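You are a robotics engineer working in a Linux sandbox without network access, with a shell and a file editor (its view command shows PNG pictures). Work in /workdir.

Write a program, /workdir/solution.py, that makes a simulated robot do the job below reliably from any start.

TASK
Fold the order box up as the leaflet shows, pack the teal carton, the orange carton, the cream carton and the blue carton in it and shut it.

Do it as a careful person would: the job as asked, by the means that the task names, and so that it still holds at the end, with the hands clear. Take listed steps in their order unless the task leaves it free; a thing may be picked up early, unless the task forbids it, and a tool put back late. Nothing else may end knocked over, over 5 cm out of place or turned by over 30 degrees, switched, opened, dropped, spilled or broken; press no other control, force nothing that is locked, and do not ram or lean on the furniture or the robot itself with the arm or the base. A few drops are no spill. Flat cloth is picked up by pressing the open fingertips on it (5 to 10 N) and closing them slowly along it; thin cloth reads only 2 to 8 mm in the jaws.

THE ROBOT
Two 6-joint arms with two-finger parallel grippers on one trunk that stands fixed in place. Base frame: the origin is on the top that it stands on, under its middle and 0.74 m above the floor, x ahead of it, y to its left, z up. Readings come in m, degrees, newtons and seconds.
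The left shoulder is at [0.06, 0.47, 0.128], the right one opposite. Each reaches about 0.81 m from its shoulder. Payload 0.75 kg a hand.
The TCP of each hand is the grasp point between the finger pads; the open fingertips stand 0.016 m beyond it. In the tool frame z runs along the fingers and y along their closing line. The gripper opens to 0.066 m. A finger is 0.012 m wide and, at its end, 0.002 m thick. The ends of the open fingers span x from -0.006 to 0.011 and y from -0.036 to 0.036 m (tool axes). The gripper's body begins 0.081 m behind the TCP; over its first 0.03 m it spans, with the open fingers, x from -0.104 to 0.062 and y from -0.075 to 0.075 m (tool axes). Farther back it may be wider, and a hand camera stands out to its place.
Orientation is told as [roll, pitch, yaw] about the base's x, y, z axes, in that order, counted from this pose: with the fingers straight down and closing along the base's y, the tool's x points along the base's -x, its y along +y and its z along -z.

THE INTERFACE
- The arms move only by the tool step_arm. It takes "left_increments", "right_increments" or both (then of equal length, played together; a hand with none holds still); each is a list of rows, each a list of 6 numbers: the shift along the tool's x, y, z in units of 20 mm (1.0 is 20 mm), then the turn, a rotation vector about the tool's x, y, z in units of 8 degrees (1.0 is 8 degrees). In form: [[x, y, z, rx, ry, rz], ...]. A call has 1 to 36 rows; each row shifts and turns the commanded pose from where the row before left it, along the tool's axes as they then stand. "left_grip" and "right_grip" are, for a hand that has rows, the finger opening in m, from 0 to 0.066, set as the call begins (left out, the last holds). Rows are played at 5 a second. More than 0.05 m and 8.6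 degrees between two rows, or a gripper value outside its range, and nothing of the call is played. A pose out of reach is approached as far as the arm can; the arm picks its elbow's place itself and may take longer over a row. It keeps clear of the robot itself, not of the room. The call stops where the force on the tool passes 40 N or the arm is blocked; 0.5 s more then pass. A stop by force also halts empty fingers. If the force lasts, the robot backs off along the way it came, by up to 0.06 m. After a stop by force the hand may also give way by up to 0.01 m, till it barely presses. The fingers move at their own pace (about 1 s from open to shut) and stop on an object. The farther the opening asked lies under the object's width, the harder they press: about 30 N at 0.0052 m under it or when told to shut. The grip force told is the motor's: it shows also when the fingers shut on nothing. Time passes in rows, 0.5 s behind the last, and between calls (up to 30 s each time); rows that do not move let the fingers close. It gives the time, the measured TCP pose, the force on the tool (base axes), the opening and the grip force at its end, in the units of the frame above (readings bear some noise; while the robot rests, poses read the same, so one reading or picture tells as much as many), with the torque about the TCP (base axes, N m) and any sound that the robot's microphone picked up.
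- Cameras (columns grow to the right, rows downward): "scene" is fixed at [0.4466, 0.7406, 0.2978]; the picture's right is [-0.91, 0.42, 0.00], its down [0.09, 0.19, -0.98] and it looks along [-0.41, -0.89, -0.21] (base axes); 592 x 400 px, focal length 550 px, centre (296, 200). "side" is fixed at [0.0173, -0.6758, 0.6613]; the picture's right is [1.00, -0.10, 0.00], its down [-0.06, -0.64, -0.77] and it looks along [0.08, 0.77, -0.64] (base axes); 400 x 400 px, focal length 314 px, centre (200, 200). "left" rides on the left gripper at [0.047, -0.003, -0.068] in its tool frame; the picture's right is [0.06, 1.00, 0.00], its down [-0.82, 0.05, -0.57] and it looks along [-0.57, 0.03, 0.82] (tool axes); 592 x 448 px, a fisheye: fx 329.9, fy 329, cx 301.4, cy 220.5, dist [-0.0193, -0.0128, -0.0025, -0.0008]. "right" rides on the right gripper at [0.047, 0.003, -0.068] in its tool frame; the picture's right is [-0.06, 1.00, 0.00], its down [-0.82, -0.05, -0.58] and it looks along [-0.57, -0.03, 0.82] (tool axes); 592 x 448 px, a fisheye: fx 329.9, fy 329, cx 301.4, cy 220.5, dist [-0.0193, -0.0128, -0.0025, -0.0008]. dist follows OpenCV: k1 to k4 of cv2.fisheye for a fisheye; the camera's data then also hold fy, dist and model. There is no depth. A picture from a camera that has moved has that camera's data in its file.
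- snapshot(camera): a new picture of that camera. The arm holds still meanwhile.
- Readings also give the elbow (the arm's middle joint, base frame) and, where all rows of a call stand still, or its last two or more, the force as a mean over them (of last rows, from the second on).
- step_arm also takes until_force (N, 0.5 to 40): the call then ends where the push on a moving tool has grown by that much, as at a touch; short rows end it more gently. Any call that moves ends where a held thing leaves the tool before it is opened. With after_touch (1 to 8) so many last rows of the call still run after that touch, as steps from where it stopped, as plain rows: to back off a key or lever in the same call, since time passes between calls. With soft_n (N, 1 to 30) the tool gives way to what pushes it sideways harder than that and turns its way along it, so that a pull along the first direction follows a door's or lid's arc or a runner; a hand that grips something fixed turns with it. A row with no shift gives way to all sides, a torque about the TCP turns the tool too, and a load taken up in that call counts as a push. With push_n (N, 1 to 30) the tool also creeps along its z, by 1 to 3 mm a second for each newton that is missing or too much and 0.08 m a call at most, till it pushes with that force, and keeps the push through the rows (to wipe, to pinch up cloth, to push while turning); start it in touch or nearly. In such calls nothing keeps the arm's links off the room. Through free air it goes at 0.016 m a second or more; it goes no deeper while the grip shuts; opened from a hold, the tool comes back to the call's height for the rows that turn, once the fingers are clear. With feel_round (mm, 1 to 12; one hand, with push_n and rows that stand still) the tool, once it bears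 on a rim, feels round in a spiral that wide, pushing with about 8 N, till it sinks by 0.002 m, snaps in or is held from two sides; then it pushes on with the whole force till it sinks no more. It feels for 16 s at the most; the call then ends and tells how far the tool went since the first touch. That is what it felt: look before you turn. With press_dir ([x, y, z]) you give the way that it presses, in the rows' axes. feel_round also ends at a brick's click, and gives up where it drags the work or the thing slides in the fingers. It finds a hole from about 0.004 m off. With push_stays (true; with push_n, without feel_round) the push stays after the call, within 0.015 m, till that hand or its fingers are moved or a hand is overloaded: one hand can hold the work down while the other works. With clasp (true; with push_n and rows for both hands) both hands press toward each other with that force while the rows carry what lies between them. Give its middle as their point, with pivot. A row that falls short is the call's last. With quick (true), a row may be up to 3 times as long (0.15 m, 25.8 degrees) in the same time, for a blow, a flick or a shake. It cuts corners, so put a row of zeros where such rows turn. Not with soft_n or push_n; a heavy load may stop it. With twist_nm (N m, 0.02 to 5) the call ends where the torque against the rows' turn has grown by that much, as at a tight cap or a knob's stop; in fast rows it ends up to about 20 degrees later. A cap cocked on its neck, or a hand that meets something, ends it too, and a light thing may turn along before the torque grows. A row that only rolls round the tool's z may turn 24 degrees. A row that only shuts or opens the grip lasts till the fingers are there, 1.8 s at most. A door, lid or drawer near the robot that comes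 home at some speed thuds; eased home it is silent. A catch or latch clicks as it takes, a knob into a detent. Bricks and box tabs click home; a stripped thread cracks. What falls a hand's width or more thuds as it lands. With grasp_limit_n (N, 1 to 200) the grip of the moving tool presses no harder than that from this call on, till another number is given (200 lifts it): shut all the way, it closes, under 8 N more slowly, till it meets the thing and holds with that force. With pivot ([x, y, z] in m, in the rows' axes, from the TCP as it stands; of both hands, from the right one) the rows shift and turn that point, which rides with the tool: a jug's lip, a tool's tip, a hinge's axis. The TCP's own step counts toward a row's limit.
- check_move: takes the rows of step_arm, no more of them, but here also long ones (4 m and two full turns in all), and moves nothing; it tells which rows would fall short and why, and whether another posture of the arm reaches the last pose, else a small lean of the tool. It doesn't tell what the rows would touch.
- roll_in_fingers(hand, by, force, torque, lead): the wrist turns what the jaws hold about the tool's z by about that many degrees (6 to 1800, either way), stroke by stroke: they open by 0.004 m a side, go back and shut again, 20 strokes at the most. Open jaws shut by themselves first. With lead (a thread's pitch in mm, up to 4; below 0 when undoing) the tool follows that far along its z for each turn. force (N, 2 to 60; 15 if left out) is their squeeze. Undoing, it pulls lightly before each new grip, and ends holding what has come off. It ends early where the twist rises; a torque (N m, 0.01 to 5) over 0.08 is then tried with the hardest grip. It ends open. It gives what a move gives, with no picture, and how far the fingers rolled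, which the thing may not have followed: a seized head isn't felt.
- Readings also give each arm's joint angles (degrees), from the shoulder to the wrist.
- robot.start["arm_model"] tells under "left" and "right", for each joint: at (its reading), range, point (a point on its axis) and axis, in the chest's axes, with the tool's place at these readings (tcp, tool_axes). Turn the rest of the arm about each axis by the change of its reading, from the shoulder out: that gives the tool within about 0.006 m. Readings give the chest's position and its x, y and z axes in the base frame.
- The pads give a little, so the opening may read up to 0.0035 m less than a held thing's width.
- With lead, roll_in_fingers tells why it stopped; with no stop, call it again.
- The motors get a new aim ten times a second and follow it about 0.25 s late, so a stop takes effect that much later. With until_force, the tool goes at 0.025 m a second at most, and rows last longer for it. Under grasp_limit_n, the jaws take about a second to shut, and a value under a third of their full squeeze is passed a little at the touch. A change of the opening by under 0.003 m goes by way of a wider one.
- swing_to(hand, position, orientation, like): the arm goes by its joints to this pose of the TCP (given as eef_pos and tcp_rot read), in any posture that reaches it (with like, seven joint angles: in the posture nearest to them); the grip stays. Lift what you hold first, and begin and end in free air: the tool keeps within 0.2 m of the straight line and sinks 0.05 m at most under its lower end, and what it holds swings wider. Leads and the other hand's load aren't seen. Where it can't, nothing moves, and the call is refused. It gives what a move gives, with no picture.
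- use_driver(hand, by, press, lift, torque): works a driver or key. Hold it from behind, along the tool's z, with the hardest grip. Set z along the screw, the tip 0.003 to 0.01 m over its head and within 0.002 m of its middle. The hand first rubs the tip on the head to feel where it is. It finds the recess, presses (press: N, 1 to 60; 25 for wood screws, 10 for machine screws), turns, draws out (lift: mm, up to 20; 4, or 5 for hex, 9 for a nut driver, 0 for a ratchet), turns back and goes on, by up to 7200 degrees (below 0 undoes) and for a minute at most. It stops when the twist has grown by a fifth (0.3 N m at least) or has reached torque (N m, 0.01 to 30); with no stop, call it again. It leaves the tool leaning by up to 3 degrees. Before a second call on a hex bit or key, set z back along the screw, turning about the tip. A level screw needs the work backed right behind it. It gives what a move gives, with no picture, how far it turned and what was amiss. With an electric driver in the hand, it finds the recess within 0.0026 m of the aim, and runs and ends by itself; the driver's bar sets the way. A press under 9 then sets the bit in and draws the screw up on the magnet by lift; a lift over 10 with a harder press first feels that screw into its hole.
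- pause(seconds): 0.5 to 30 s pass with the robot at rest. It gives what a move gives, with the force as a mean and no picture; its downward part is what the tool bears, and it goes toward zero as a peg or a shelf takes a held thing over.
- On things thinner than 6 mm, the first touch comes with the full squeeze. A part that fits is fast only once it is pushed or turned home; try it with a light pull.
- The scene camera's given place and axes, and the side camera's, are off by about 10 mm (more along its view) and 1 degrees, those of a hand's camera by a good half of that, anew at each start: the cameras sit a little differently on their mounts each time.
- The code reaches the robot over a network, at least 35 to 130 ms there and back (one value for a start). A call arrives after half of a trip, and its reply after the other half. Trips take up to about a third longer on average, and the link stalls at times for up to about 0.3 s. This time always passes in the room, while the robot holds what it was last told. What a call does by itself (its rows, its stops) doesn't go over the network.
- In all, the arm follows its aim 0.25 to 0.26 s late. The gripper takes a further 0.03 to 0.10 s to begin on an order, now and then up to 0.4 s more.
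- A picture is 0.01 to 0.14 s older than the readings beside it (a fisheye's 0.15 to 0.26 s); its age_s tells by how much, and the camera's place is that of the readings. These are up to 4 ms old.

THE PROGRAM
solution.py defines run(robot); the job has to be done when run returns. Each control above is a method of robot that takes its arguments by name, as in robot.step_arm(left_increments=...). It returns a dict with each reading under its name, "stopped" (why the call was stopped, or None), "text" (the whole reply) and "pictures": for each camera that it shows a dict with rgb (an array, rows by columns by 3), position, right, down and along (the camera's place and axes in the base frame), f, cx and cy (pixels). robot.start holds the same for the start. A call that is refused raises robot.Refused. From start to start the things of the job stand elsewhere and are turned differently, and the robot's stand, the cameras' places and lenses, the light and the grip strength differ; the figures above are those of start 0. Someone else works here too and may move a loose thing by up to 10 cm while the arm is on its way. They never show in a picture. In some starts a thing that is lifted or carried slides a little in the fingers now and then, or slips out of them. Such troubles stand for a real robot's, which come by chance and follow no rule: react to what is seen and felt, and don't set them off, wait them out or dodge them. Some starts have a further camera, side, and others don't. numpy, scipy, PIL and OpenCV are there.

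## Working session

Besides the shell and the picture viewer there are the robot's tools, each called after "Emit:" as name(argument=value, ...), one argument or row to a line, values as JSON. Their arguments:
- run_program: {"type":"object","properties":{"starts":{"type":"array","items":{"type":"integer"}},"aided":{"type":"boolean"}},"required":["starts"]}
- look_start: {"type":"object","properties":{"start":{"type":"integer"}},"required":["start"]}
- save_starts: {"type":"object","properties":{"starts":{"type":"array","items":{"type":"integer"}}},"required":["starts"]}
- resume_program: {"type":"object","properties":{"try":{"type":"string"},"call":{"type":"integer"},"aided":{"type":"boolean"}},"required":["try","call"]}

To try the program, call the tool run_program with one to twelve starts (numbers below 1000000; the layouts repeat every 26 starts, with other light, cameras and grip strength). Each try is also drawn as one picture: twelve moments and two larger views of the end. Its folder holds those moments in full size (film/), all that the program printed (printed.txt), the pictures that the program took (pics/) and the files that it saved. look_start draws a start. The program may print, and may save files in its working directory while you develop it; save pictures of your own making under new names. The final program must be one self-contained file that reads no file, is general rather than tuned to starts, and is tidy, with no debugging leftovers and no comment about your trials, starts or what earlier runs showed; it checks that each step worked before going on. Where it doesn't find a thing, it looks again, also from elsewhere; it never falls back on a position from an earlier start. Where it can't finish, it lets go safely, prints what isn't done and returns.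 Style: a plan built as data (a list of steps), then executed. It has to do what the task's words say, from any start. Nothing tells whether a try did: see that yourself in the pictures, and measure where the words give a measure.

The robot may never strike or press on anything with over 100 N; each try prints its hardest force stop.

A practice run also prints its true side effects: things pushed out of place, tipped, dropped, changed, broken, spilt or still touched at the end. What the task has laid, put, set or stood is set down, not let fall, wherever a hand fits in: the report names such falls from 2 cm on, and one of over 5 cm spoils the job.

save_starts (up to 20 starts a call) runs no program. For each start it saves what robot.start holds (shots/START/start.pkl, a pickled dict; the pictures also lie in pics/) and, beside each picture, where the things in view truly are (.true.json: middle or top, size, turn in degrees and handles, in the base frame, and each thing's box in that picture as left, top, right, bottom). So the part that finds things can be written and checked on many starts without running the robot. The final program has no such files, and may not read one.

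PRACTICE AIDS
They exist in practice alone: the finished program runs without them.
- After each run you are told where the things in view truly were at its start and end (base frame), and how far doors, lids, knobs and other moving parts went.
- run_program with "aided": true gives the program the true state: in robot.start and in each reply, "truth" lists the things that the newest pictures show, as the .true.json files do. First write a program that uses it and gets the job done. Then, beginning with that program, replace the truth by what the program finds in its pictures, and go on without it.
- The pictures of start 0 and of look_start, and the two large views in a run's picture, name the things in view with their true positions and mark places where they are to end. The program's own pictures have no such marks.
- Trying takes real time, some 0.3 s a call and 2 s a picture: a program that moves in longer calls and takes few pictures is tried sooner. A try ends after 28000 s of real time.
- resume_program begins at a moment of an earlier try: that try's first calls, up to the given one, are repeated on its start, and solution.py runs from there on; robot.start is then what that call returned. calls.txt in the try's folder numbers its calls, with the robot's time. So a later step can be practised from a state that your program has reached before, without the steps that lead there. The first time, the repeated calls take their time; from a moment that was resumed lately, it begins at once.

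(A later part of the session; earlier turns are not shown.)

```bash
cd /workdir; wc -l dev/*.py; ls runs | tail -20
```

```text
    13 dev/cam0.py
    47 dev/coll.py
    11 dev/cover.py
   135 dev/devlib.py
    51 dev/fake.py
    17 dev/hand.py
    25 dev/kin.py
    28 dev/layouts.py
    55 dev/lib0.py
    13 dev/mont.py
   115 dev/p1_base.py
   262 dev/p2_arm.py
    80 dev/p3_box.py
   198 dev/p4_vision.py
   255 dev/p5_room.py
   292 dev/p6_ways.py
   114 dev/p7_hands.py
    78 dev/p8_eyes.py
   416 dev/p9_job.py
    50 dev/p9_plan.py
    10 dev/plot.py
    17 dev/probe_fit.py
    21 dev/probe_fit2.py
    96 dev/search.py
     7 dev/smap.py
     9 dev/st.py
    36 dev/station.py
    27 dev/survey0.py
    18 dev/tops.py
    75 dev/x_fold.py
  2571 total
045_start24
046_start24
047_start0
047_start1
047_start2
047_start3
047_start4
047_start6
048_start24
049_start24
050_start24
051_start24
052_start24
053_start24
054_start1
054_start13
054_start18
054_start2
054_start4
054_start6
```

```bash
cd /workdir; cat dev/p1_base.py dev/p2_arm.py dev/p3_box.py
```

```text
import collections
import contextlib
import copy
import itertools
import re

import numpy as np
import cv2
from scipy.ndimage import gaussian_filter, map_coordinates
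from scipy.optimize import least_squares
from scipy.spatial import cKDTree
from scipy.spatial.transform import Rotation

HANDS = ("left", "right")
DOWN = np.diag([-1.0, 1.0, -1.0])
UP = np.array([0.0, 0.0, 1.0])
TIP = np.array([0.0038, 0.0, 0.016])  # middle of the fingertips, in the tool frame
OPEN = 0.066


class Trouble(Exception):
    """A step that cannot be finished."""


class Moved(Trouble):
    """A thing that is no longer where a step was planned for it."""


# ---------------------------------------------------------------- geometry

def turn(axis, angle):
    """Rotation matrix about a unit axis; the angle is in radians."""
    x, y, z = axis
    c, s = np.cos(angle), np.sin(angle)
    d = 1 - c
    return np.array([[c + x * x * d, x * y * d - z * s, x * z * d + y * s],
                     [x * y * d + z * s, c + y * y * d, y * z * d - x * s],
                     [x * z * d - y * s, y * z * d + x * s, c + z * z * d]])


def rot_x(degrees):
    return turn((1, 0, 0), np.radians(degrees))


def rot_y(degrees):
    return turn((0, 1, 0), np.radians(degrees))


def rot_z(degrees):
    return turn((0, 0, 1), np.radians(degrees))


def exp_rot(vector):
    angle = np.sqrt(vector @ vector)
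    return turn(vector / angle, angle) if angle > 1e-12 else np.eye(3)


def log_rot(matrix):
    skew = np.array([matrix[2, 1] - matrix[1, 2], matrix[0, 2] - matrix[2, 0], matrix[1, 0] - matrix[0, 1]]) / 2
    sine, cosine = np.sqrt(skew @ skew), (np.trace(matrix) - 1) / 2
    if cosine < -0.9:
        return Rotation.from_matrix(matrix).as_rotvec()
    return skew * (np.arctan2(sine, cosine) / sine if sine > 1e-12 else 1.0)


def nearest_rotation(matrix):
    u, _, v = np.linalg.svd(matrix)
    return u @ v


def wrap(degrees, period=360.0):
    return (degrees + period / 2) % period - period / 2


def hand_rot(heading, lean=0.0, spin=0.0):
    """Tool axes: the fingers lean from straight down toward the heading, then spin about themselves."""
    return rot_z(heading) @ rot_y(-lean) @ DOWN @ rot_z(spin)


class Pose:
    """A place p with axes R; as the aim of a hand, also the force that the hand is to exert there."""

    def __init__(self, p, R=np.eye(3), push=(0, 0, 0)):
        self.p, self.R, self.push = np.asarray(p, float), R, np.asarray(push, float)

    def __matmul__(self, other):
        if isinstance(other, Pose):
            return Pose(self.p + self.R @ other.p, self.R @ other.R, self.R @ other.push)
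        return np.asarray(other, float) @ self.R.T + self.p

    def inv(self):
        return Pose(-self.R.T @ self.p, self.R.T)

    def shifted(self, by):
        return Pose(self.p + by, self.R, self.push)

    def pressing(self, newtons):
        return Pose(self.p, self.R, -newtons * UP)

    def toward(self, other, part):
        return Pose(self.p + (other.p - self.p) * part, self.R @ exp_rot(log_rot(self.R.T @ other.R) * part),
                    self.push + (other.push - self.push) * part)

    def gap(self, other):
        """Distance in m and angle in degrees."""
        return np.linalg.norm(other.p - self.p), np.degrees(np.linalg.norm(log_rot(self.R.T @ other.R)))

    @property
    def yaw(self):
        return np.degrees(np.arctan2(self.R[1, 0], self.R[0, 0]))


def on_table(x, y, yaw):
    return Pose([x, y, 0.0], rot_z(yaw))


# ---------------------------------------------------------------- arms

JOINTS = [0, 1, 3, 4, 5, 6]  # the third reading is no joint
UPPER_ARM, FOREARM, HAND_LENGTH, CRANK = 0.3059, 0.3, 0.2, np.radians(11.24)


class Arm:
    """One arm: its chain of joints, where it truly is for given readings, and how it trails its command."""

    def __init__(self, name, start):
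        model, chest = start["arm_model"][name], np.array(start["chest position"])
        self.name = name
        self.at = np.radians(np.array(model["at"])[JOINTS])
        self.points = np.array(model["point"])[JOINTS] + chest
        self.axes = np.array(model["axis"])[JOINTS]
        self.axes /= np.linalg.norm(self.axes, axis=1)[:, None]
        self.limits = np.radians(np.array(model["range"])[JOINTS]) + np.radians([2.5, -2.5])
        self.rest = Pose(np.array(model["tcp"]) + chest, nearest_rotation(np.array(model["tool_axes"]).T))
        self.shoulder = self.chain(np.zeros(6))[2][1]
        side = 1 if name == "left" else -1
        self.nominal_mount = Pose([0.047, -0.003 * side, -0.068], rot_z(90 - 3.4 * side) @ rot_x(-35.1))
        self.errors = np.zeros(len(ERROR_SPREAD))
        self.trailing, self.doubt = TRAILING.copy(), np.array([np.diag(row ** 2) for row in TRAILING_SPREAD])
        self.way, self.load = np.zeros(6), np.zeros((0, 3))  # way: how each joint moved last; load: points round a thing in the hand
        self.read(start)
        self.resync()

    def chain(self, q):
        """Tool pose, joint axes and joint points for joint angles q."""
        R, t, axes, points = np.eye(3), np.zeros(3), np.empty((6, 3)), np.empty((6, 3))
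        for i in range(6):
            axes[i], points[i] = R @ self.axes[i], R @ self.points[i] + t
            R = R @ turn(self.axes[i], q[i] - self.at[i])
            t = points[i] - R @ self.points[i]
        return Pose(t, R) @ self.rest, axes, points

    def weight_torque(self, q):
        """Rough torque of the arm's own weight about each joint."""
        tool, axes, points = self.chain(q)
        masses = [(1.0, (points[1] + points[2]) / 2, 1), (0.8, (points[2] + points[4]) / 2, 3),
                  (0.9, (points[4] + tool.p) / 2 - 0.01 * tool.R[:, 0], 5)]
        torque = np.zeros(6)
        for mass, centre, last in masses:
            lever = centre - points[:last + 1]
            torque[:last + 1] += 9.8 * mass * (lever[:, 0] * axes[:last + 1, 1] - lever[:, 1] * axes[:last + 1, 0])
        return torque

    @staticmethod
    def deviation(torque, way, errors):
        """How far the true joint angles lie from their readings: offset, flex and play."""
        return errors[:6] + errors[12:18] * torque - errors[18:24] * way

    def mount(self, errors=None):
        errors = self.errors if errors is None else errors
        return Pose(self.nominal_mount.p + errors[6:9], exp_rot(errors[9:12]) @ self.nominal_mount.R)

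    def true_tool(self, q, way):
        return self.chain(q + self.deviation(self.weight_torque(q), way, self.errors))[0].shifted(self.errors[24:])

    def solve(self, tool, q):
        """Joint angles near q that put the chain's tool at a pose, and what is left over."""
        q = q.copy()
        for _ in range(40):
            now, axes, points = self.chain(q)
            miss = np.r_[tool.p - now.p, 0.2 * log_rot(tool.R @ now.R.T)]
            if np.abs(miss).max() < 2e-6:
                break
            jac = np.vstack([np.cross(axes, now.p - points).T, 0.2 * axes.T])
            step = np.linalg.solve(jac.T @ jac + 1e-6 * np.eye(6), jac.T @ miss)
            q += step * min(1.0, 0.3 / np.abs(step).max())
        return q, np.linalg.norm(miss)

    def joints_for(self, tip, q, way):
        """Readings at which the fingertips truly stand at a pose."""
        off = self.deviation(self.weight_torque(q), way, self.errors)
        true, miss = self.solve(tip.shifted(-self.errors[24:]) @ Pose(-TIP), q + off)
        q = true - self.deviation(self.weight_torque(true), way, self.errors)
        if miss > 1e-3 or np.any(q < self.limits[:, 0]) or np.any(q > self.limits[:, 1]):
            raise Trouble(f"the {self.name} arm does not reach {np.round(tip.p, 3)} (joints {np.degrees(q).round()})")
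        return q

    def postures(self, P, R):
        """Rough joint angles along runs of fingertip places and axes, for the better wrist flip, and their margin in degrees."""
        sign, wrist = self.axes[0, 2], P + R @ (-TIP - [0, 0, HAND_LENGTH]) - self.shoulder
        bend = np.arccos(np.clip(((wrist ** 2).sum(axis=-1) - UPPER_ARM ** 2 - FOREARM ** 2) / (2 * UPPER_ARM * FOREARM), -1, 1))
        lift = (np.arctan2(np.hypot(wrist[..., 0], wrist[..., 1]), wrist[..., 2])
                - np.arctan2(FOREARM * np.sin(bend), UPPER_ARM + FOREARM * np.cos(bend)))
        heading = np.arctan2(wrist[..., 1], wrist[..., 0])
        c, s, C, S = (f(angle)[..., None] for angle in (heading, lift + bend) for f in (np.cos, np.sin))
        outward, y = c * R[..., 0, :] + s * R[..., 1, :], c * R[..., 1, :] - s * R[..., 0, :]
        x, z = C * outward - S * R[..., 2, :], S * outward + C * R[..., 2, :]
        q = np.stack([sign * heading, lift - CRANK, bend + CRANK, sign * np.arctan2(y[..., 2], x[..., 2]),
                      np.arccos(np.clip(z[..., 2], -1, 1)), sign * np.arctan2(z[..., 1], -z[..., 0])], axis=-1)
        q = wrap(np.array([q, q * [1, 1, 1, 1, -1, 1] + np.pi * np.array([0, 0, 0, 1, 0, 1])]), 2 * np.pi)
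        q[..., 1:, :] = q[..., :1, :] + np.cumsum(wrap(np.diff(q, axis=-2), 2 * np.pi), axis=-2)
        margin = np.minimum(q - self.limits[:, 0], self.limits[:, 1] - q).min(axis=-1)
        margin = np.degrees(np.minimum(margin, np.minimum(np.abs(q[..., 4]) - 0.22, bend / 2 - 0.1)).min(axis=-1))
        flipped = np.diff(np.minimum(margin, 25) - np.abs(q[..., 3]).max(axis=-1), axis=0)[0] > 0
        return np.where(flipped[..., None, None], q[1], q[0]), np.where(flipped, margin[1], margin[0])

    def joints_along(self, *tips):
        return self.postures(np.array([tip.p for tip in tips]), np.array([tip.R for tip in tips]))[0]

    def read(self, reply):
        name = self.name
        self.reading = Pose(reply[name + "_eef_pos"],
                            Rotation.from_euler("xyz", reply[name + "_tcp_rot"], degrees=True).as_matrix() @ DOWN)
        self.angles = reply[name + "_joint angles"]
        q = np.radians(np.array(self.angles)[JOINTS])
        self.q = (q + self.solve(self.reading, q)[0]) / 2
        self.force = np.array(reply[name + "_wrist_force"])
        self.width = reply[name + "_grip_width"]
        self.squeeze = reply[name + "_grasp_force"]

    def resync(self):
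        """Takes the measured pose as the commanded one."""
        self.command, self.q_command, self.q_goal = self.reading, self.q.copy(), self.q.copy()
        self.goal = self.tip

    @property
    def tip(self):
        return self.true_tool(self.q, self.way) @ Pose(TIP)

    def effort(self, tip, q):
        """How far the soft joints have to be led on for the fingertips to exert their push."""
        _, axes, points = self.chain(q)
        return np.cross(axes, tip.p - points) @ tip.push / STIFFNESS

    def commands_for(self, tips):
        """Joint commands that lead the fingertips through poses, ahead by the friction and the sag."""
        q, way, anchor, plan = self.q_goal, self.way, self.q_goal + self.effort(self.goal, self.q_goal), []
        for tip in tips:
            q = self.joints_for(tip, q, way)
            led = q + self.effort(tip, q)
            moved = np.abs(led - anchor) > np.radians(0.12)
            way, anchor = np.where(moved, np.sign(led - anchor), way), np.where(moved, led, anchor)
            plan.append((tip, q, way, led + self.lead(q, way)))
        return plan

    def causes(self, q, way):
        torque = self.weight_torque(q)
        return np.c_[way, way * np.abs(torque), torque, np.ones(6)]

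    def lead(self, q, way):
        """How far the command has to be ahead of the joints, for their friction and their sag."""
        return (self.trailing * self.causes(q, way)).sum(axis=1)

    def learn_trailing(self):
        """Updates the lead from how far the arm has come to rest behind its command in free air."""
        self.doubt[:, 3, 3] += np.radians(0.06) ** 2
        causes = self.causes(self.q, self.way)
        spread = np.einsum("ijk,ik->ij", self.doubt, causes)
        gain = spread / ((spread * causes).sum(axis=1) + np.radians(0.22) ** 2)[:, None]
        self.trailing += gain * np.clip(self.q_command - self.q - self.lead(self.q, self.way), -0.015, 0.015)[:, None]
        self.doubt -= gain[:, :, None] * spread[:, None]


# For each joint: friction, friction per N m, sag per N m and a constant.
TRAILING = np.radians([[0.28, 0, 0, 0], [0.3, 0.05, -0.12, 0], [0.38, 0.03, -0.14, 0], [0.12, 0, -0.3, 0], [0.12, 0, 0, 0], [0.28, 0, 0, 0]])
TRAILING_SPREAD = np.radians([[0.12, 0.02, sag, 0.2] for sag in (0, 0.05, 0.06, 0.2, 0.2, 0)])
STIFFNESS = np.array([95.0, 250.0, 240.0, 70.0, 80.0, 40.0])  # N m per radian
# Joint offsets, the camera's shift and turn on its mount, flex per N m, play, and the shift of the arm's foot.
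ERROR_SPREAD = np.r_[np.radians([1.0, 1.0, 1.0, 2.0, 2.0, 2.0]), [0.005] * 3, np.radians([0.7] * 3),
                     np.radians([0.01, 0.05, 0.1, 0.4, 0.4, 0.1]), np.radians([0.1, 0.05, 0.05, 0.15, 0.15, 0.15]), [0.002] * 3]


class Rig:
    """Both arms, moved through true fingertip poses."""

    def __init__(self, robot):
        self.robot = robot
        self.arms = {name: Arm(name, robot.start) for name in HANDS}
        self.clicks = 0

    def call(self, control, **arguments):
        try:
            return getattr(self.robot, control)(**arguments)
        except self.robot.Refused as refusal:
            raise Trouble(f"the robot refuses: {refusal}") from None

    def take(self, reply):
        self.clicks += reply["text"].count("click")
        for arm in self.arms.values():
            arm.read(reply)
        return reply

    def move(self, paths, grip=None, pace=0.02, swing=6.0, wait=0, **options):
        """Leads each arm in paths through its list of poses, in step."""
        tips = {arm: [] for arm in paths}
        last = {arm: arm.goal for arm in paths}
        for i in range(max(len(path) for path in paths.values())):
            aims = {arm: path[min(i, len(path) - 1)] for arm, path in paths.items()}
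            gaps = np.array([[*last[arm].gap(aims[arm]), np.linalg.norm(aims[arm].push - last[arm].push),
                              np.ptp(arm.joints_along(last[arm], aims[arm]), axis=0).max()] for arm in paths])
            count = max(1, int(np.ceil((gaps / [pace, swing, 6.5, 0.18]).max() - 1e-6)))
            for arm in paths:
                tips[arm] += [last[arm].toward(aims[arm], k / count) for k in range(1, count + 1)]
            last = aims
        plans = {arm: arm.commands_for(tips[arm] + [last[arm]] * wait) for arm in paths}
        for first in range(0, len(next(iter(plans.values()))), 32):
            self.play({arm: plan[first:first + 32] for arm, plan in plans.items()}, grip or {}, options)

    def play(self, plans, grip, options):
        """Sends one call. A card that slips from between the fingers ends it early; the rest is then sent anew."""
        call = dict(options)
        runs = {arm: [arm.command] + [arm.chain(row[3])[0] for row in plan] for arm, plan in plans.items()}
        gaps = np.array([[a.gap(b) for a, b in zip(run, run[1:])] for run in runs.values()])
        counts = (gaps / [0.049, 8.5]).max(axis=(0, 2)).astype(int) + 1
        for arm, run in runs.items():
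            aims = [a.toward(b, k / count) for a, b, count in zip(run, run[1:], counts) for k in range(count)] + run[-1:]
            steps = [a.inv() @ b for a, b in zip(aims, aims[1:])]
            call[arm.name + "_increments"] = [np.r_[step.p / 0.02, np.degrees(log_rot(step.R)) / 8].tolist() for step in steps]
            if arm in grip:
                call[arm.name + "_grip"] = float(grip[arm])
        reply = self.call("step_arm", **call)
        for arm, plan in plans.items():
            arm.command, (arm.goal, arm.q_goal, arm.way, arm.q_command) = runs[arm][-1], plan[-1]
        self.take(reply)
        slipped = re.search(r"row (\d+).*held thing left", reply["stopped"] or "")
        if slipped and not any(len(arm.load) for arm in plans):
            rest = {arm: plan[np.searchsorted(np.cumsum(counts[:-1]), int(slipped[1])):] for arm, plan in plans.items()}
            for arm in self.arms.values():
                arm.command = arm.reading
                rest.setdefault(arm, [(arm.goal, arm.q_goal, arm.way, arm.q_command)] * max(map(len, rest.values())))
            return self.play(rest, grip, options)
        if reply["stopped"] or "out of reach" in reply["text"]:
            for arm in self.arms.values() if reply["stopped"] else plans:
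                arm.resync()
            raise Trouble(f"a move was cut short: {reply['stopped'] or 'out of reach'}")
        for arm in plans:
            if np.abs(arm.q - arm.q_goal).max() > 0.2:
                arm.q_goal = arm.joints_for(arm.goal, arm.q, arm.way)

    def swing_to(self, arm, command):
        """Sends an arm through free air to a joint command; from then on, its commanded pose is a known one."""
        aim = arm.chain(command)[0]
        angles = Rotation.from_matrix(aim.R @ DOWN).as_euler("xyz", degrees=True)
        reply = self.take(self.call("swing_to", hand=arm.name, position=aim.p.tolist(), orientation=angles.tolist(),
                                    like=np.insert(np.degrees(command), 2, 0).tolist()))
        if reply["stopped"] or np.abs(arm.q - command).max() > 0.2:
            for each in self.arms.values():
                each.resync()
            raise Trouble(f"the {arm.name} arm did not arrive: {reply['stopped']}")
        arm.command, arm.q_command = aim, command

    def sync(self, arm):
        arm.resync()
        self.swing_to(arm, arm.q + arm.lead(arm.q, np.zeros(6)))

    def swing(self, arm, tip, q):
        """Goes by the joints to a fingertip pose, in the posture nearest to q."""
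        q = arm.joints_for(tip, q, arm.way)
        way = np.where(np.abs(q - arm.q) > 0.02, np.sign(q - arm.q), arm.way)
        self.swing_to(arm, q + arm.lead(q, way))
        arm.goal, arm.q_goal, arm.way = tip, q, way

    def pause(self, seconds):
        self.take(self.call("pause", seconds=seconds))

    def picture(self, camera):
        return self.call("snapshot", camera=camera)["pictures"][camera]

# ---------------------------------------------------------------- the box
# Box frame: the origin lies under the middle of the floor, u (x) runs to the box's right, v (y) toward its lid.

CARD = 0.003
HALF_WIDTH, HALF_DEPTH, WALL = 0.0965, 0.0715, 0.048


def mirrored(half):
    return half + [(-u, v) for u, v in half[::-1]]


def make_panels():
    """name: (parent, point on the crease, axis that folds it up, outline counter-clockwise), lying flat, in m."""
    panels = {
        "floor": (None, (0, 71.5), (-1, 0), mirrored([(96.5, -71.5), (96.5, 71.5)])),
        "front": ("floor", (0, -71.5), (-1, 0), mirrored([(97, -119.6), (97, -71.5)])),
        "top": ("front", (0, -119.6), (-1, 0), mirrored([(94.3, -126.6), (94.3, -119.6)])),
        "inner": ("top", (0, -126.6), (-1, 0), mirrored(
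            [(37, -172.6), (38, -175.8), (69, -175.8), (70, -172.6), (90.8, -172.6), (94, -126.6)])),
        "back": ("floor", (0, 71.5), (1, 0), mirrored([(96.5, 71.5), (96.5, 119.6)])),
        "lid": ("back", (0, 119.6), (1, 0), mirrored([(92.2, 119.6), (92.2, 252.7)])),
        "flap": ("lid", (0, 252.7), (1, 0), mirrored([(86.8, 252.7), (75.5, 292.3)])),
    }
    right = {
        "side": ("floor", (96.5, 0), (0, -1), [(96.5, -68.3), (144.5, -68.3), (144.5, 68.3), (96.5, 68.3)]),
        "front ear": ("side", (0, -68.3), (-1, 0),
                      [(99.8, -128.4), (132.5, -128.4), (142.6, -108.3), (142.6, -68.3), (99.8, -68.3)]),
        "back ear": ("side", (0, 68.3), (1, 0),
                     [(99.6, 68.3), (142.6, 68.3), (142.6, 104), (132.4, 123.8), (99.6, 123.8)]),
        "wing": ("lid", (92.2, 0), (0, -1),
                 [(92.2, 126), (100, 127.5), (108, 133), (120, 146), (132, 169.5), (132, 230), (92.2, 245.8)]),
    }
    for name, (parent, point, axis, outline) in right.items():
        for side, sign in (("right ", 1), ("left ", -1)):
            panels[side + name] = (side + parent if parent == "side" else parent, (point[0] * sign, point[1]),
                                   (axis[0], axis[1] * sign), [(u * sign, v) for u, v in outline[::sign]])
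    return {name: (parent, np.r_[np.array(point) / 1000, CARD / 2], np.r_[axis, 0.0], np.array(outline) / 1000)
            for name, (parent, point, axis, outline) in panels.items()}


PANELS = make_panels()
SLOTS = [np.array([(a, -67), (a, -62.7), (b, -62.7), (b, -67)]) / 1000 for a, b in ((35.8, 71.5), (-71.5, -35.8))]


def panel_poses(angles):
    """Where each panel's flat outline goes when the creases stand at these angles (degrees; 0 if left out).

    The floor's angle is that by which the box tips over its back crease."""
    poses = {}
    for name, (parent, point, axis, _) in PANELS.items():
        R = turn(axis, np.radians(angles.get(name, 0.0)))
        poses[name] = (poses[parent] if parent else Pose([0, 0, 0])) @ Pose(point - R @ point, R)
    return poses


def cut_edges():
    """Points along the cut edges: panel number, place on the flat sheet, outward normal."""
    rows = []
    for number, (name, (parent, point, axis, outline)) in enumerate(PANELS.items()):
        creases = [(point, axis)] * bool(parent) + [(p, a) for up, p, a, _ in PANELS.values() if up == name]
        for ring in [outline] + (SLOTS if name == "floor" else []):
            for a, b in zip(ring, np.roll(ring, -1, axis=0)):
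                length = np.linalg.norm(b - a)
                along = (b - a) / length
                if any(abs((a - p[:2]) @ [x[1], -x[0]]) + abs((b - p[:2]) @ [x[1], -x[0]]) < 1e-4 for p, x in creases):
                    continue
                rows += [(number, *(a + along * t), along[1], -along[0]) for t in np.arange(0.003, length - 0.002, 0.003)]
    rows = np.array(rows)
    return rows[:, 0].astype(int), rows[:, 1:3], rows[:, 3:5]


EDGE_PANEL, EDGE_PLACE, EDGE_NORMAL = cut_edges()


# The cartons: length, width and height, and the place of each in the box.
CARTONS = {"teal": (0.058, 0.042, 0.02), "orange": (0.062, 0.04, 0.018), "cream": (0.05, 0.036, 0.018), "blue": (0.054, 0.04, 0.02)}
PLACES = {name: Pose([u, v, CARD], rot_z(90)) for name, u, v in (
    ("teal", -0.037, -0.024), ("orange", 0.037, -0.022), ("cream", 0.037, 0.0398), ("blue", -0.037, 0.0378))}
TRAY = np.array([0.174, 0.204, 0.012])
```

```bash
cd /workdir; cat dev/p5_room.py
```

```text
# ---------------------------------------------------------------- room to move

def shell(low, high, heights, top_low=None, top_high=None):
    """Points on a tapered block of the hand; mm, across the fingertip frame and up from the fingertips."""
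    sizes = np.r_[np.subtract(high, low), heights[1] - heights[0]]
    parts = np.stack(np.meshgrid(*(np.linspace(0, 1, int(size / 19) + 2) for size in sizes)), axis=-1).reshape(-1, 3)
    parts = parts[(parts % 1 == 0).any(axis=1)]
    a, b = (foot + np.subtract(top or foot, foot) * parts[:, 2:] for foot, top in ((low, top_low), (high, top_high)))
    return np.c_[a + (b - a) * parts[:, :2], -heights[0] - sizes[2] * parts[:, 2]] / 1000


FINGER = np.vstack([shell((-8, 0.5), (7, 4.5), (7, 65), (-32, 6), (23, 27)), shell((-32, 6), (23, 27), (77, 90), (-22, 8), (15, 27))])
BODY = np.vstack([shell((-30, -75), (16, 75), (90, 117)), shell((-45, -16), (28, 16), (132, 150)),
                  shell((-127, -27), (-45, 27), (110, 157)), shell((15, -11), (60, 11), (80, 110)),
                  [(0.04 * np.cos(a), 0.04 * np.sin(a), -h) for a in np.arange(0, 6.2, 0.63) for h in np.arange(0.165, 0.25, 0.02)]])
FINGERS = 2 * len(FINGER)
MAST = [((0, 0, 0), (0, 0, 0.08), 0.046), ((0, 0, 0.09), (-0.2, 0, 0.59), 0.022)]
FEET = [(Pose([0.06, 0.4425 * side, 0]), np.array([-0.117, -0.101, -1]), np.array([0.117, 0.101, 0.1])) for side in (1, -1)]
ROOMY, TIGHT = 0.02, 0.004


def hand_points(width):
    """Points on the fingers, then on the hand's body, in the fingertip frame."""
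    finger = FINGER + [0, width / 2, 0]
    return np.vstack([finger, finger * [1, -1, 1], BODY])


def arm_points(arm, q, tip, width):
    _, axes, joints = arm.chain(q)
    ring = 0.033 * np.array([turn(axes[3], angle) @ axes[2] for angle in np.arange(0, 6, 0.7)])
    return np.vstack([tip @ hand_points(width), tip @ arm.load, (np.linspace(joints[2], joints[4], 16)[:, None] + ring).reshape(-1, 3)])


def gaps_to_rod(points, a, b, radius):
    along, off = np.subtract(b, a), points - a
    return np.linalg.norm(off - np.clip(off @ along / (along @ along), 0, 1)[..., None] * along, axis=-1) - radius


def gaps_to_block(points, pose, low, high):
    inside = (points - pose.p) @ pose.R
    off = np.maximum(np.maximum(low - inside, inside - high), 0)
    return np.sqrt(np.einsum("...i,...i", off, off))


def gap_between(points, others):
    return min(cKDTree(others).query(points, distance_upper_bound=2 * ROOMY)[0].min(), 2 * ROOMY)


def panel_blocks(box, angles):
    return {name: (box @ pose, np.r_[PANELS[name][3].min(axis=0), 0], np.r_[PANELS[name][3].max(axis=0), CARD])
            for name, pose in panel_poses(angles).items()}


def box_points(angles):
    """Points round all panels, in the box frame."""
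    return np.vstack([pose @ np.linspace([*a, CARD / 2], [*b, CARD / 2], int(np.linalg.norm(b - a) / 0.025) + 1, endpoint=False)
                      for name, pose in panel_poses(angles).items() for a, b in zip(PANELS[name][3], np.roll(PANELS[name][3], -1, 0))])


class Room:
    """The distance from any place to what stands round the box, and the stretch of x in which the table is."""
    CELL, LOW, HIGH = 0.004, np.array([-0.34, -0.62, 0.0]), np.array([0.7, 0.62, 0.32])

    def __init__(self, blocks, table):
        self.blocks, self.tray, self.table = blocks, blocks[0][0], table
        xs, ys, zs = (np.arange(a, b, self.CELL) for a, b in zip(self.LOW, self.HIGH))
        self.field = np.empty((len(xs), len(ys), len(zs)), np.float32)
        for field, x in zip(self.field, xs):
            points = np.stack(np.broadcast_arrays(x, ys[:, None], zs), axis=-1)
            mast = [np.where(points[..., 2] > 0.014, gaps_to_rod(points, *rod), 1) for rod in MAST]  # flat card slides under it
            field[:] = np.min(mast + [gaps_to_block(points, *foot) for foot in FEET]
                              + [2 * gaps_to_block(points, *block) for block in blocks], axis=0)

    def gaps(self, points, frame=Pose([0, 0, 0])):
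        """Distances at points that are given in a frame."""
        cells = points.reshape(-1, 3) @ np.float32(frame.R.T / self.CELL) + np.float32((frame.p - self.LOW) / self.CELL + 0.5)
        return self.field.take(np.ravel_multi_index(cells.astype(int).T, self.field.shape, mode="clip")).reshape(points.shape[:-1])

    def for_box(self, box, points, borne):
        """Room round the box's points; 0 unless the table bears certain others."""
        x = (box @ borne)[:, 0]
        return self.gaps(points, box).min() if self.table[0] < x.min() and x.max() < self.table[1] else 0.0


class Reach:
    """One way for a hand to do a job: the fingertip poses that mark it (box frame), the opening and a style."""

    def __init__(self, poses, width, cost=0.0, **style):
        self.poses, self.width, self.cost = poses, width, cost
        self.__dict__.update(style)


class Ways:
    """The reaches that keep clear of the box, which passes through states meanwhile. The fingers may touch some panels.

    A help is given since a certain pose of the working hand. Both hands may have to bear a push in some direction."""

    def __init__(self, angles, push, reaches, states, touched, since=0):
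        self.push, self.since = push, since
        P, R = (np.array([[getattr(pose, part) for pose in reach.poses] for reach in reaches]) for part in "pR")
        points = np.array([hand_points(reach.width) for reach in reaches])[:, None] @ R.swapaxes(2, 3) + P[:, :, None]
        room = np.minimum(ROOMY, points[:, :, FINGERS:, 2].min(axis=(1, 2)))
        for i, state in enumerate(states):
            for name, block in panel_blocks(Pose([0, 0, 0]), {**angles, **state}).items():
                gaps = gaps_to_block(points[:, min(i, P.shape[1] - 1)], *block)
                room = np.minimum(room, 2 * gaps[:, FINGERS:].min(axis=1))
                if name not in touched:
                    room = np.minimum(room, 4 * gaps[:, :FINGERS].min(axis=1))
        keep = room > TIGHT
        self.reaches, self.room, self.P, self.R = [r for r, k in zip(reaches, keep) if k], room[keep], P[keep], R[keep]
        self.points, self.cost = points[keep].astype(np.float32), np.array([reach.cost for reach in self.reaches])

    def rate(self, arm, box, room, wanted=True):
        """The least room of each reach, in m; a degree to a joint's limit counts as a millimetre."""
        lever = np.abs((box @ self.P[:, 1] - arm.shoulder) @ np.cross(UP, box.R @ self.push))  # the first joint is the softest
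        least = np.where(wanted, np.minimum(self.room, (0.47 - lever) / 7), 0)
        use = least > TIGHT
        least[use] = np.minimum(least[use], arm.postures(box @ self.P[use], box.R @ self.R[use])[1] / 1000)
        use = least > TIGHT
        least[use] = np.minimum(least[use], room.gaps(self.points[use], box).min(axis=(1, 2), initial=1))
        return least

    def take(self, number, arm, box):
        """A reach as an arm would do it; None if the robot's own guard round its feet would stop it."""
        reach = copy.copy(self.reaches[number])
        reach.arm, tips = arm, [box @ pose for pose in reach.poses]
        reach.q = arm.joints_along(*tips)
        reach.points = [arm_points(arm, q, tip, reach.width) for q, tip in zip(reach.q, tips)]
        as_read = np.vstack([arm.chain(q - arm.errors[:6])[0] @ (TIP + hand_points(reach.width)) for q in reach.q])
        return reach if min(gaps_to_block(as_read, *foot).min() for foot in FEET) > 0.002 else None


class Task:
    """The ways of a working hand, and those of the other hand for each help that it gives, for the box with certain angles."""

    def __init__(self, angles, work, *helps, borne=(), hands=HANDS, push=(0, 0, 0), fetching=False):
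        self.work, *self.helps = (Ways(angles, push, *ways) for ways in (work, *helps))
        self.hands, self.fetching, self.apart = hands, fetching, {}
        self.swept = np.unique(np.vstack([box_points({**angles, **state}) for state in work[1]]).round(4), axis=0).astype(np.float32)
        self.borne = np.array([(u, v, 0) for u, v in [*borne, *itertools.product((-0.08, 0.08), (-0.055, 0.055))]])

    def room_between(self, number, ways):
        """Room between one working reach and each helping one."""
        if (number, ways) not in self.apart:
            tree = cKDTree(self.work.points[number, ways.since:].reshape(-1, 3))
            self.apart[number, ways] = 1.5 * (tree.query(ways.points[:, :3], distance_upper_bound=0.022)[0].min(axis=(1, 2)) - 0.008)
        return self.apart[number, ways]

    def options(self, arms, box, room, fussy, count):
        """Some of the best choices: (merit, room, working arm, its reach's number, other arm, its best numbers for each help)."""
        found = []
        for arm, other in (arms, arms[::-1]):
            works = self.work.rate(arm, box, room, arm.name in self.hands)
            numbers = [i for i in np.argsort(fussy * self.work.cost - works) if works[i] > TIGHT][:count]
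            rates = [ways.rate(other, box, room, np.any([self.room_between(i, ways) > TIGHT for i in numbers], axis=0))
                     for ways in self.helps if numbers]
            for i in numbers:
                least, cost, ranks = works[i], self.work.cost[i], []
                for ways, rate in zip(self.helps, rates):
                    rooms = np.minimum(np.minimum(rate, self.room_between(i, ways)), works[i])
                    order = np.argsort(np.where(rooms > TIGHT, fussy * ways.cost - rooms, 1))[:count]
                    least, cost = min(least, rooms[order[0]]), cost + ways.cost[order[0]]
                    ranks.append(order[rooms[order] > TIGHT])
                if least > TIGHT:
                    found.append((least - fussy * cost, least, arm, i, other, ranks))
        return sorted(found, key=lambda choice: -choice[0])

    def room_at(self, arms, box, room):
        """How much room the task has with the box at a place."""
        round_box = room.for_box(box, self.swept, self.borne)
        if self.fetching:  # the hand has to get at the tray, and from there to the box without climbing over the lid
            high, extent = box @ self.swept[self.swept[:, 2] > 0.06], np.array([0.105, 0.125, 1])
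            round_box = min(round_box, gaps_to_block(high, room.tray, -extent, extent).min(),
                            0.01 + gaps_to_rod(high * [1, 1, 0], box.p, room.tray.p, 0).min() / 5)
        found = round_box > TIGHT and self.options(arms, box, room, 0.25, 4)
        return min(found[0][1], round_box) if found else 0.0

    def choose(self, arms, box, room):
        """The working reach and the helping ones."""
        for _, least, arm, i, other, ranks in self.options(arms, box, room, 1.0, 12):
            chosen = [self.work.take(i, arm, box)]
            for ways, numbers in zip(self.helps, ranks):
                helps = (ways.take(j, other, box) for j in numbers if chosen[0])
                chosen.append(next((reach for reach in helps if reach and
                                    gap_between(np.vstack(chosen[0].points[ways.since:]), np.vstack(reach.points)) > 0.01), None))
            if all(chosen):
                chosen[0].room = least
                return chosen
        raise Trouble("there is no room for the hands")


# The box has to be moved about for the hands to get at it. Its stations lie on a grid of x, y and yaw; costs are in seconds.
STATIONS = np.arange(-0.06, 0.39, 0.02), np.arange(-0.28, 0.29, 0.02), np.arange(-180.0, 180, 10)
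NEIGHBOURS = [(step, 0.5 * np.linalg.norm(step)) for step in itertools.product((-1, 0, 1), repeat=3) if any(step)]
MOVE_COST = 14.0


def station(cell):
    return on_table(*(axis[i] for axis, i in zip(STATIONS, cell)))


def cell_of(box):
    (xs, ys, yaws), (x, y, _) = STATIONS, box.p
    return np.abs(xs[1:-1] - x).argmin() + 1, np.abs(ys[1:-1] - y).argmin() + 1, np.abs(wrap(yaws - box.yaw)).argmin()


def over_stations(measure):
    shape = [len(axis) for axis in STATIONS]
    values = np.zeros(shape)
    values[1:-1, 1:-1] = np.reshape([measure(station((i + 1, j + 1, k))) for i, j, k in np.ndindex(*np.add(shape, [-2, -2, 0]))],
                                    np.add(shape, [-2, -2, 0]))
    return values


def cramp_cost(room):
    return np.where(room > TIGHT, 70 * (1 - np.minimum(room / ROOMY, 1)) ** 2, np.inf)


class Chart:
    """Where to have the box for a task, so that it and all later ones cost the least."""

    def __init__(self, task, angles, arms, room, later):
        self.task, self.later = task, later.copy()
        self.points, self.borne = box_points(angles).astype(np.float32), task.borne[-4:]
        self.there = cramp_cost(over_stations(lambda box: task.room_at(arms, box, room))) + later
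        self.toll = np.interp(over_stations(lambda box: room.for_box(box, self.points, self.borne)), [0, 0.005, 0.012, 0.024], [400, 30, 1, 0])
        self.toll[[0, -1]] = self.toll[:, [0, -1]] = np.inf
        self.effort = 1 if angles["left side"] > 50 else 3  # the flat blank is harder to move
        self.spread()

    def spread(self):
        """Works out the cost from each station on, with and without moving the box first."""
        self.moving, before = self.there, None
        while not np.array_equal(self.moving, before):
            before = self.moving
            via = np.min([np.roll(before, step, (0, 1, 2)) + self.effort * price for step, price in NEIGHBOURS], axis=0)
            self.moving = np.minimum(self.there, via + self.toll)
        self.total = np.minimum(self.there, self.moving + self.effort * MOVE_COST)

    def avoid(self, box):
        """Makes a place at which the task has failed, and those round it, dear."""
        cells = np.ix_(*(np.arange(i - 1, i + 2) % size for i, size in zip(cell_of(box), self.there.shape)))
        self.there[cells] += 300
        self.later[cells] += 300
        self.spread()

    def route(self, box):
        """The stations that lead from the box's place to the best one."""
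        cells = [cell_of(box)]
        while self.moving[cells[-1]] < self.there[cells[-1]]:
            options = [(tuple(np.add(cells[-1], step) % self.there.shape), price) for step, price in NEIGHBOURS]
            cells.append(min(options, key=lambda option: self.moving[option[0]] + self.effort * option[1])[0])
        return [station(cell) for cell in cells[1:] or cells]
```

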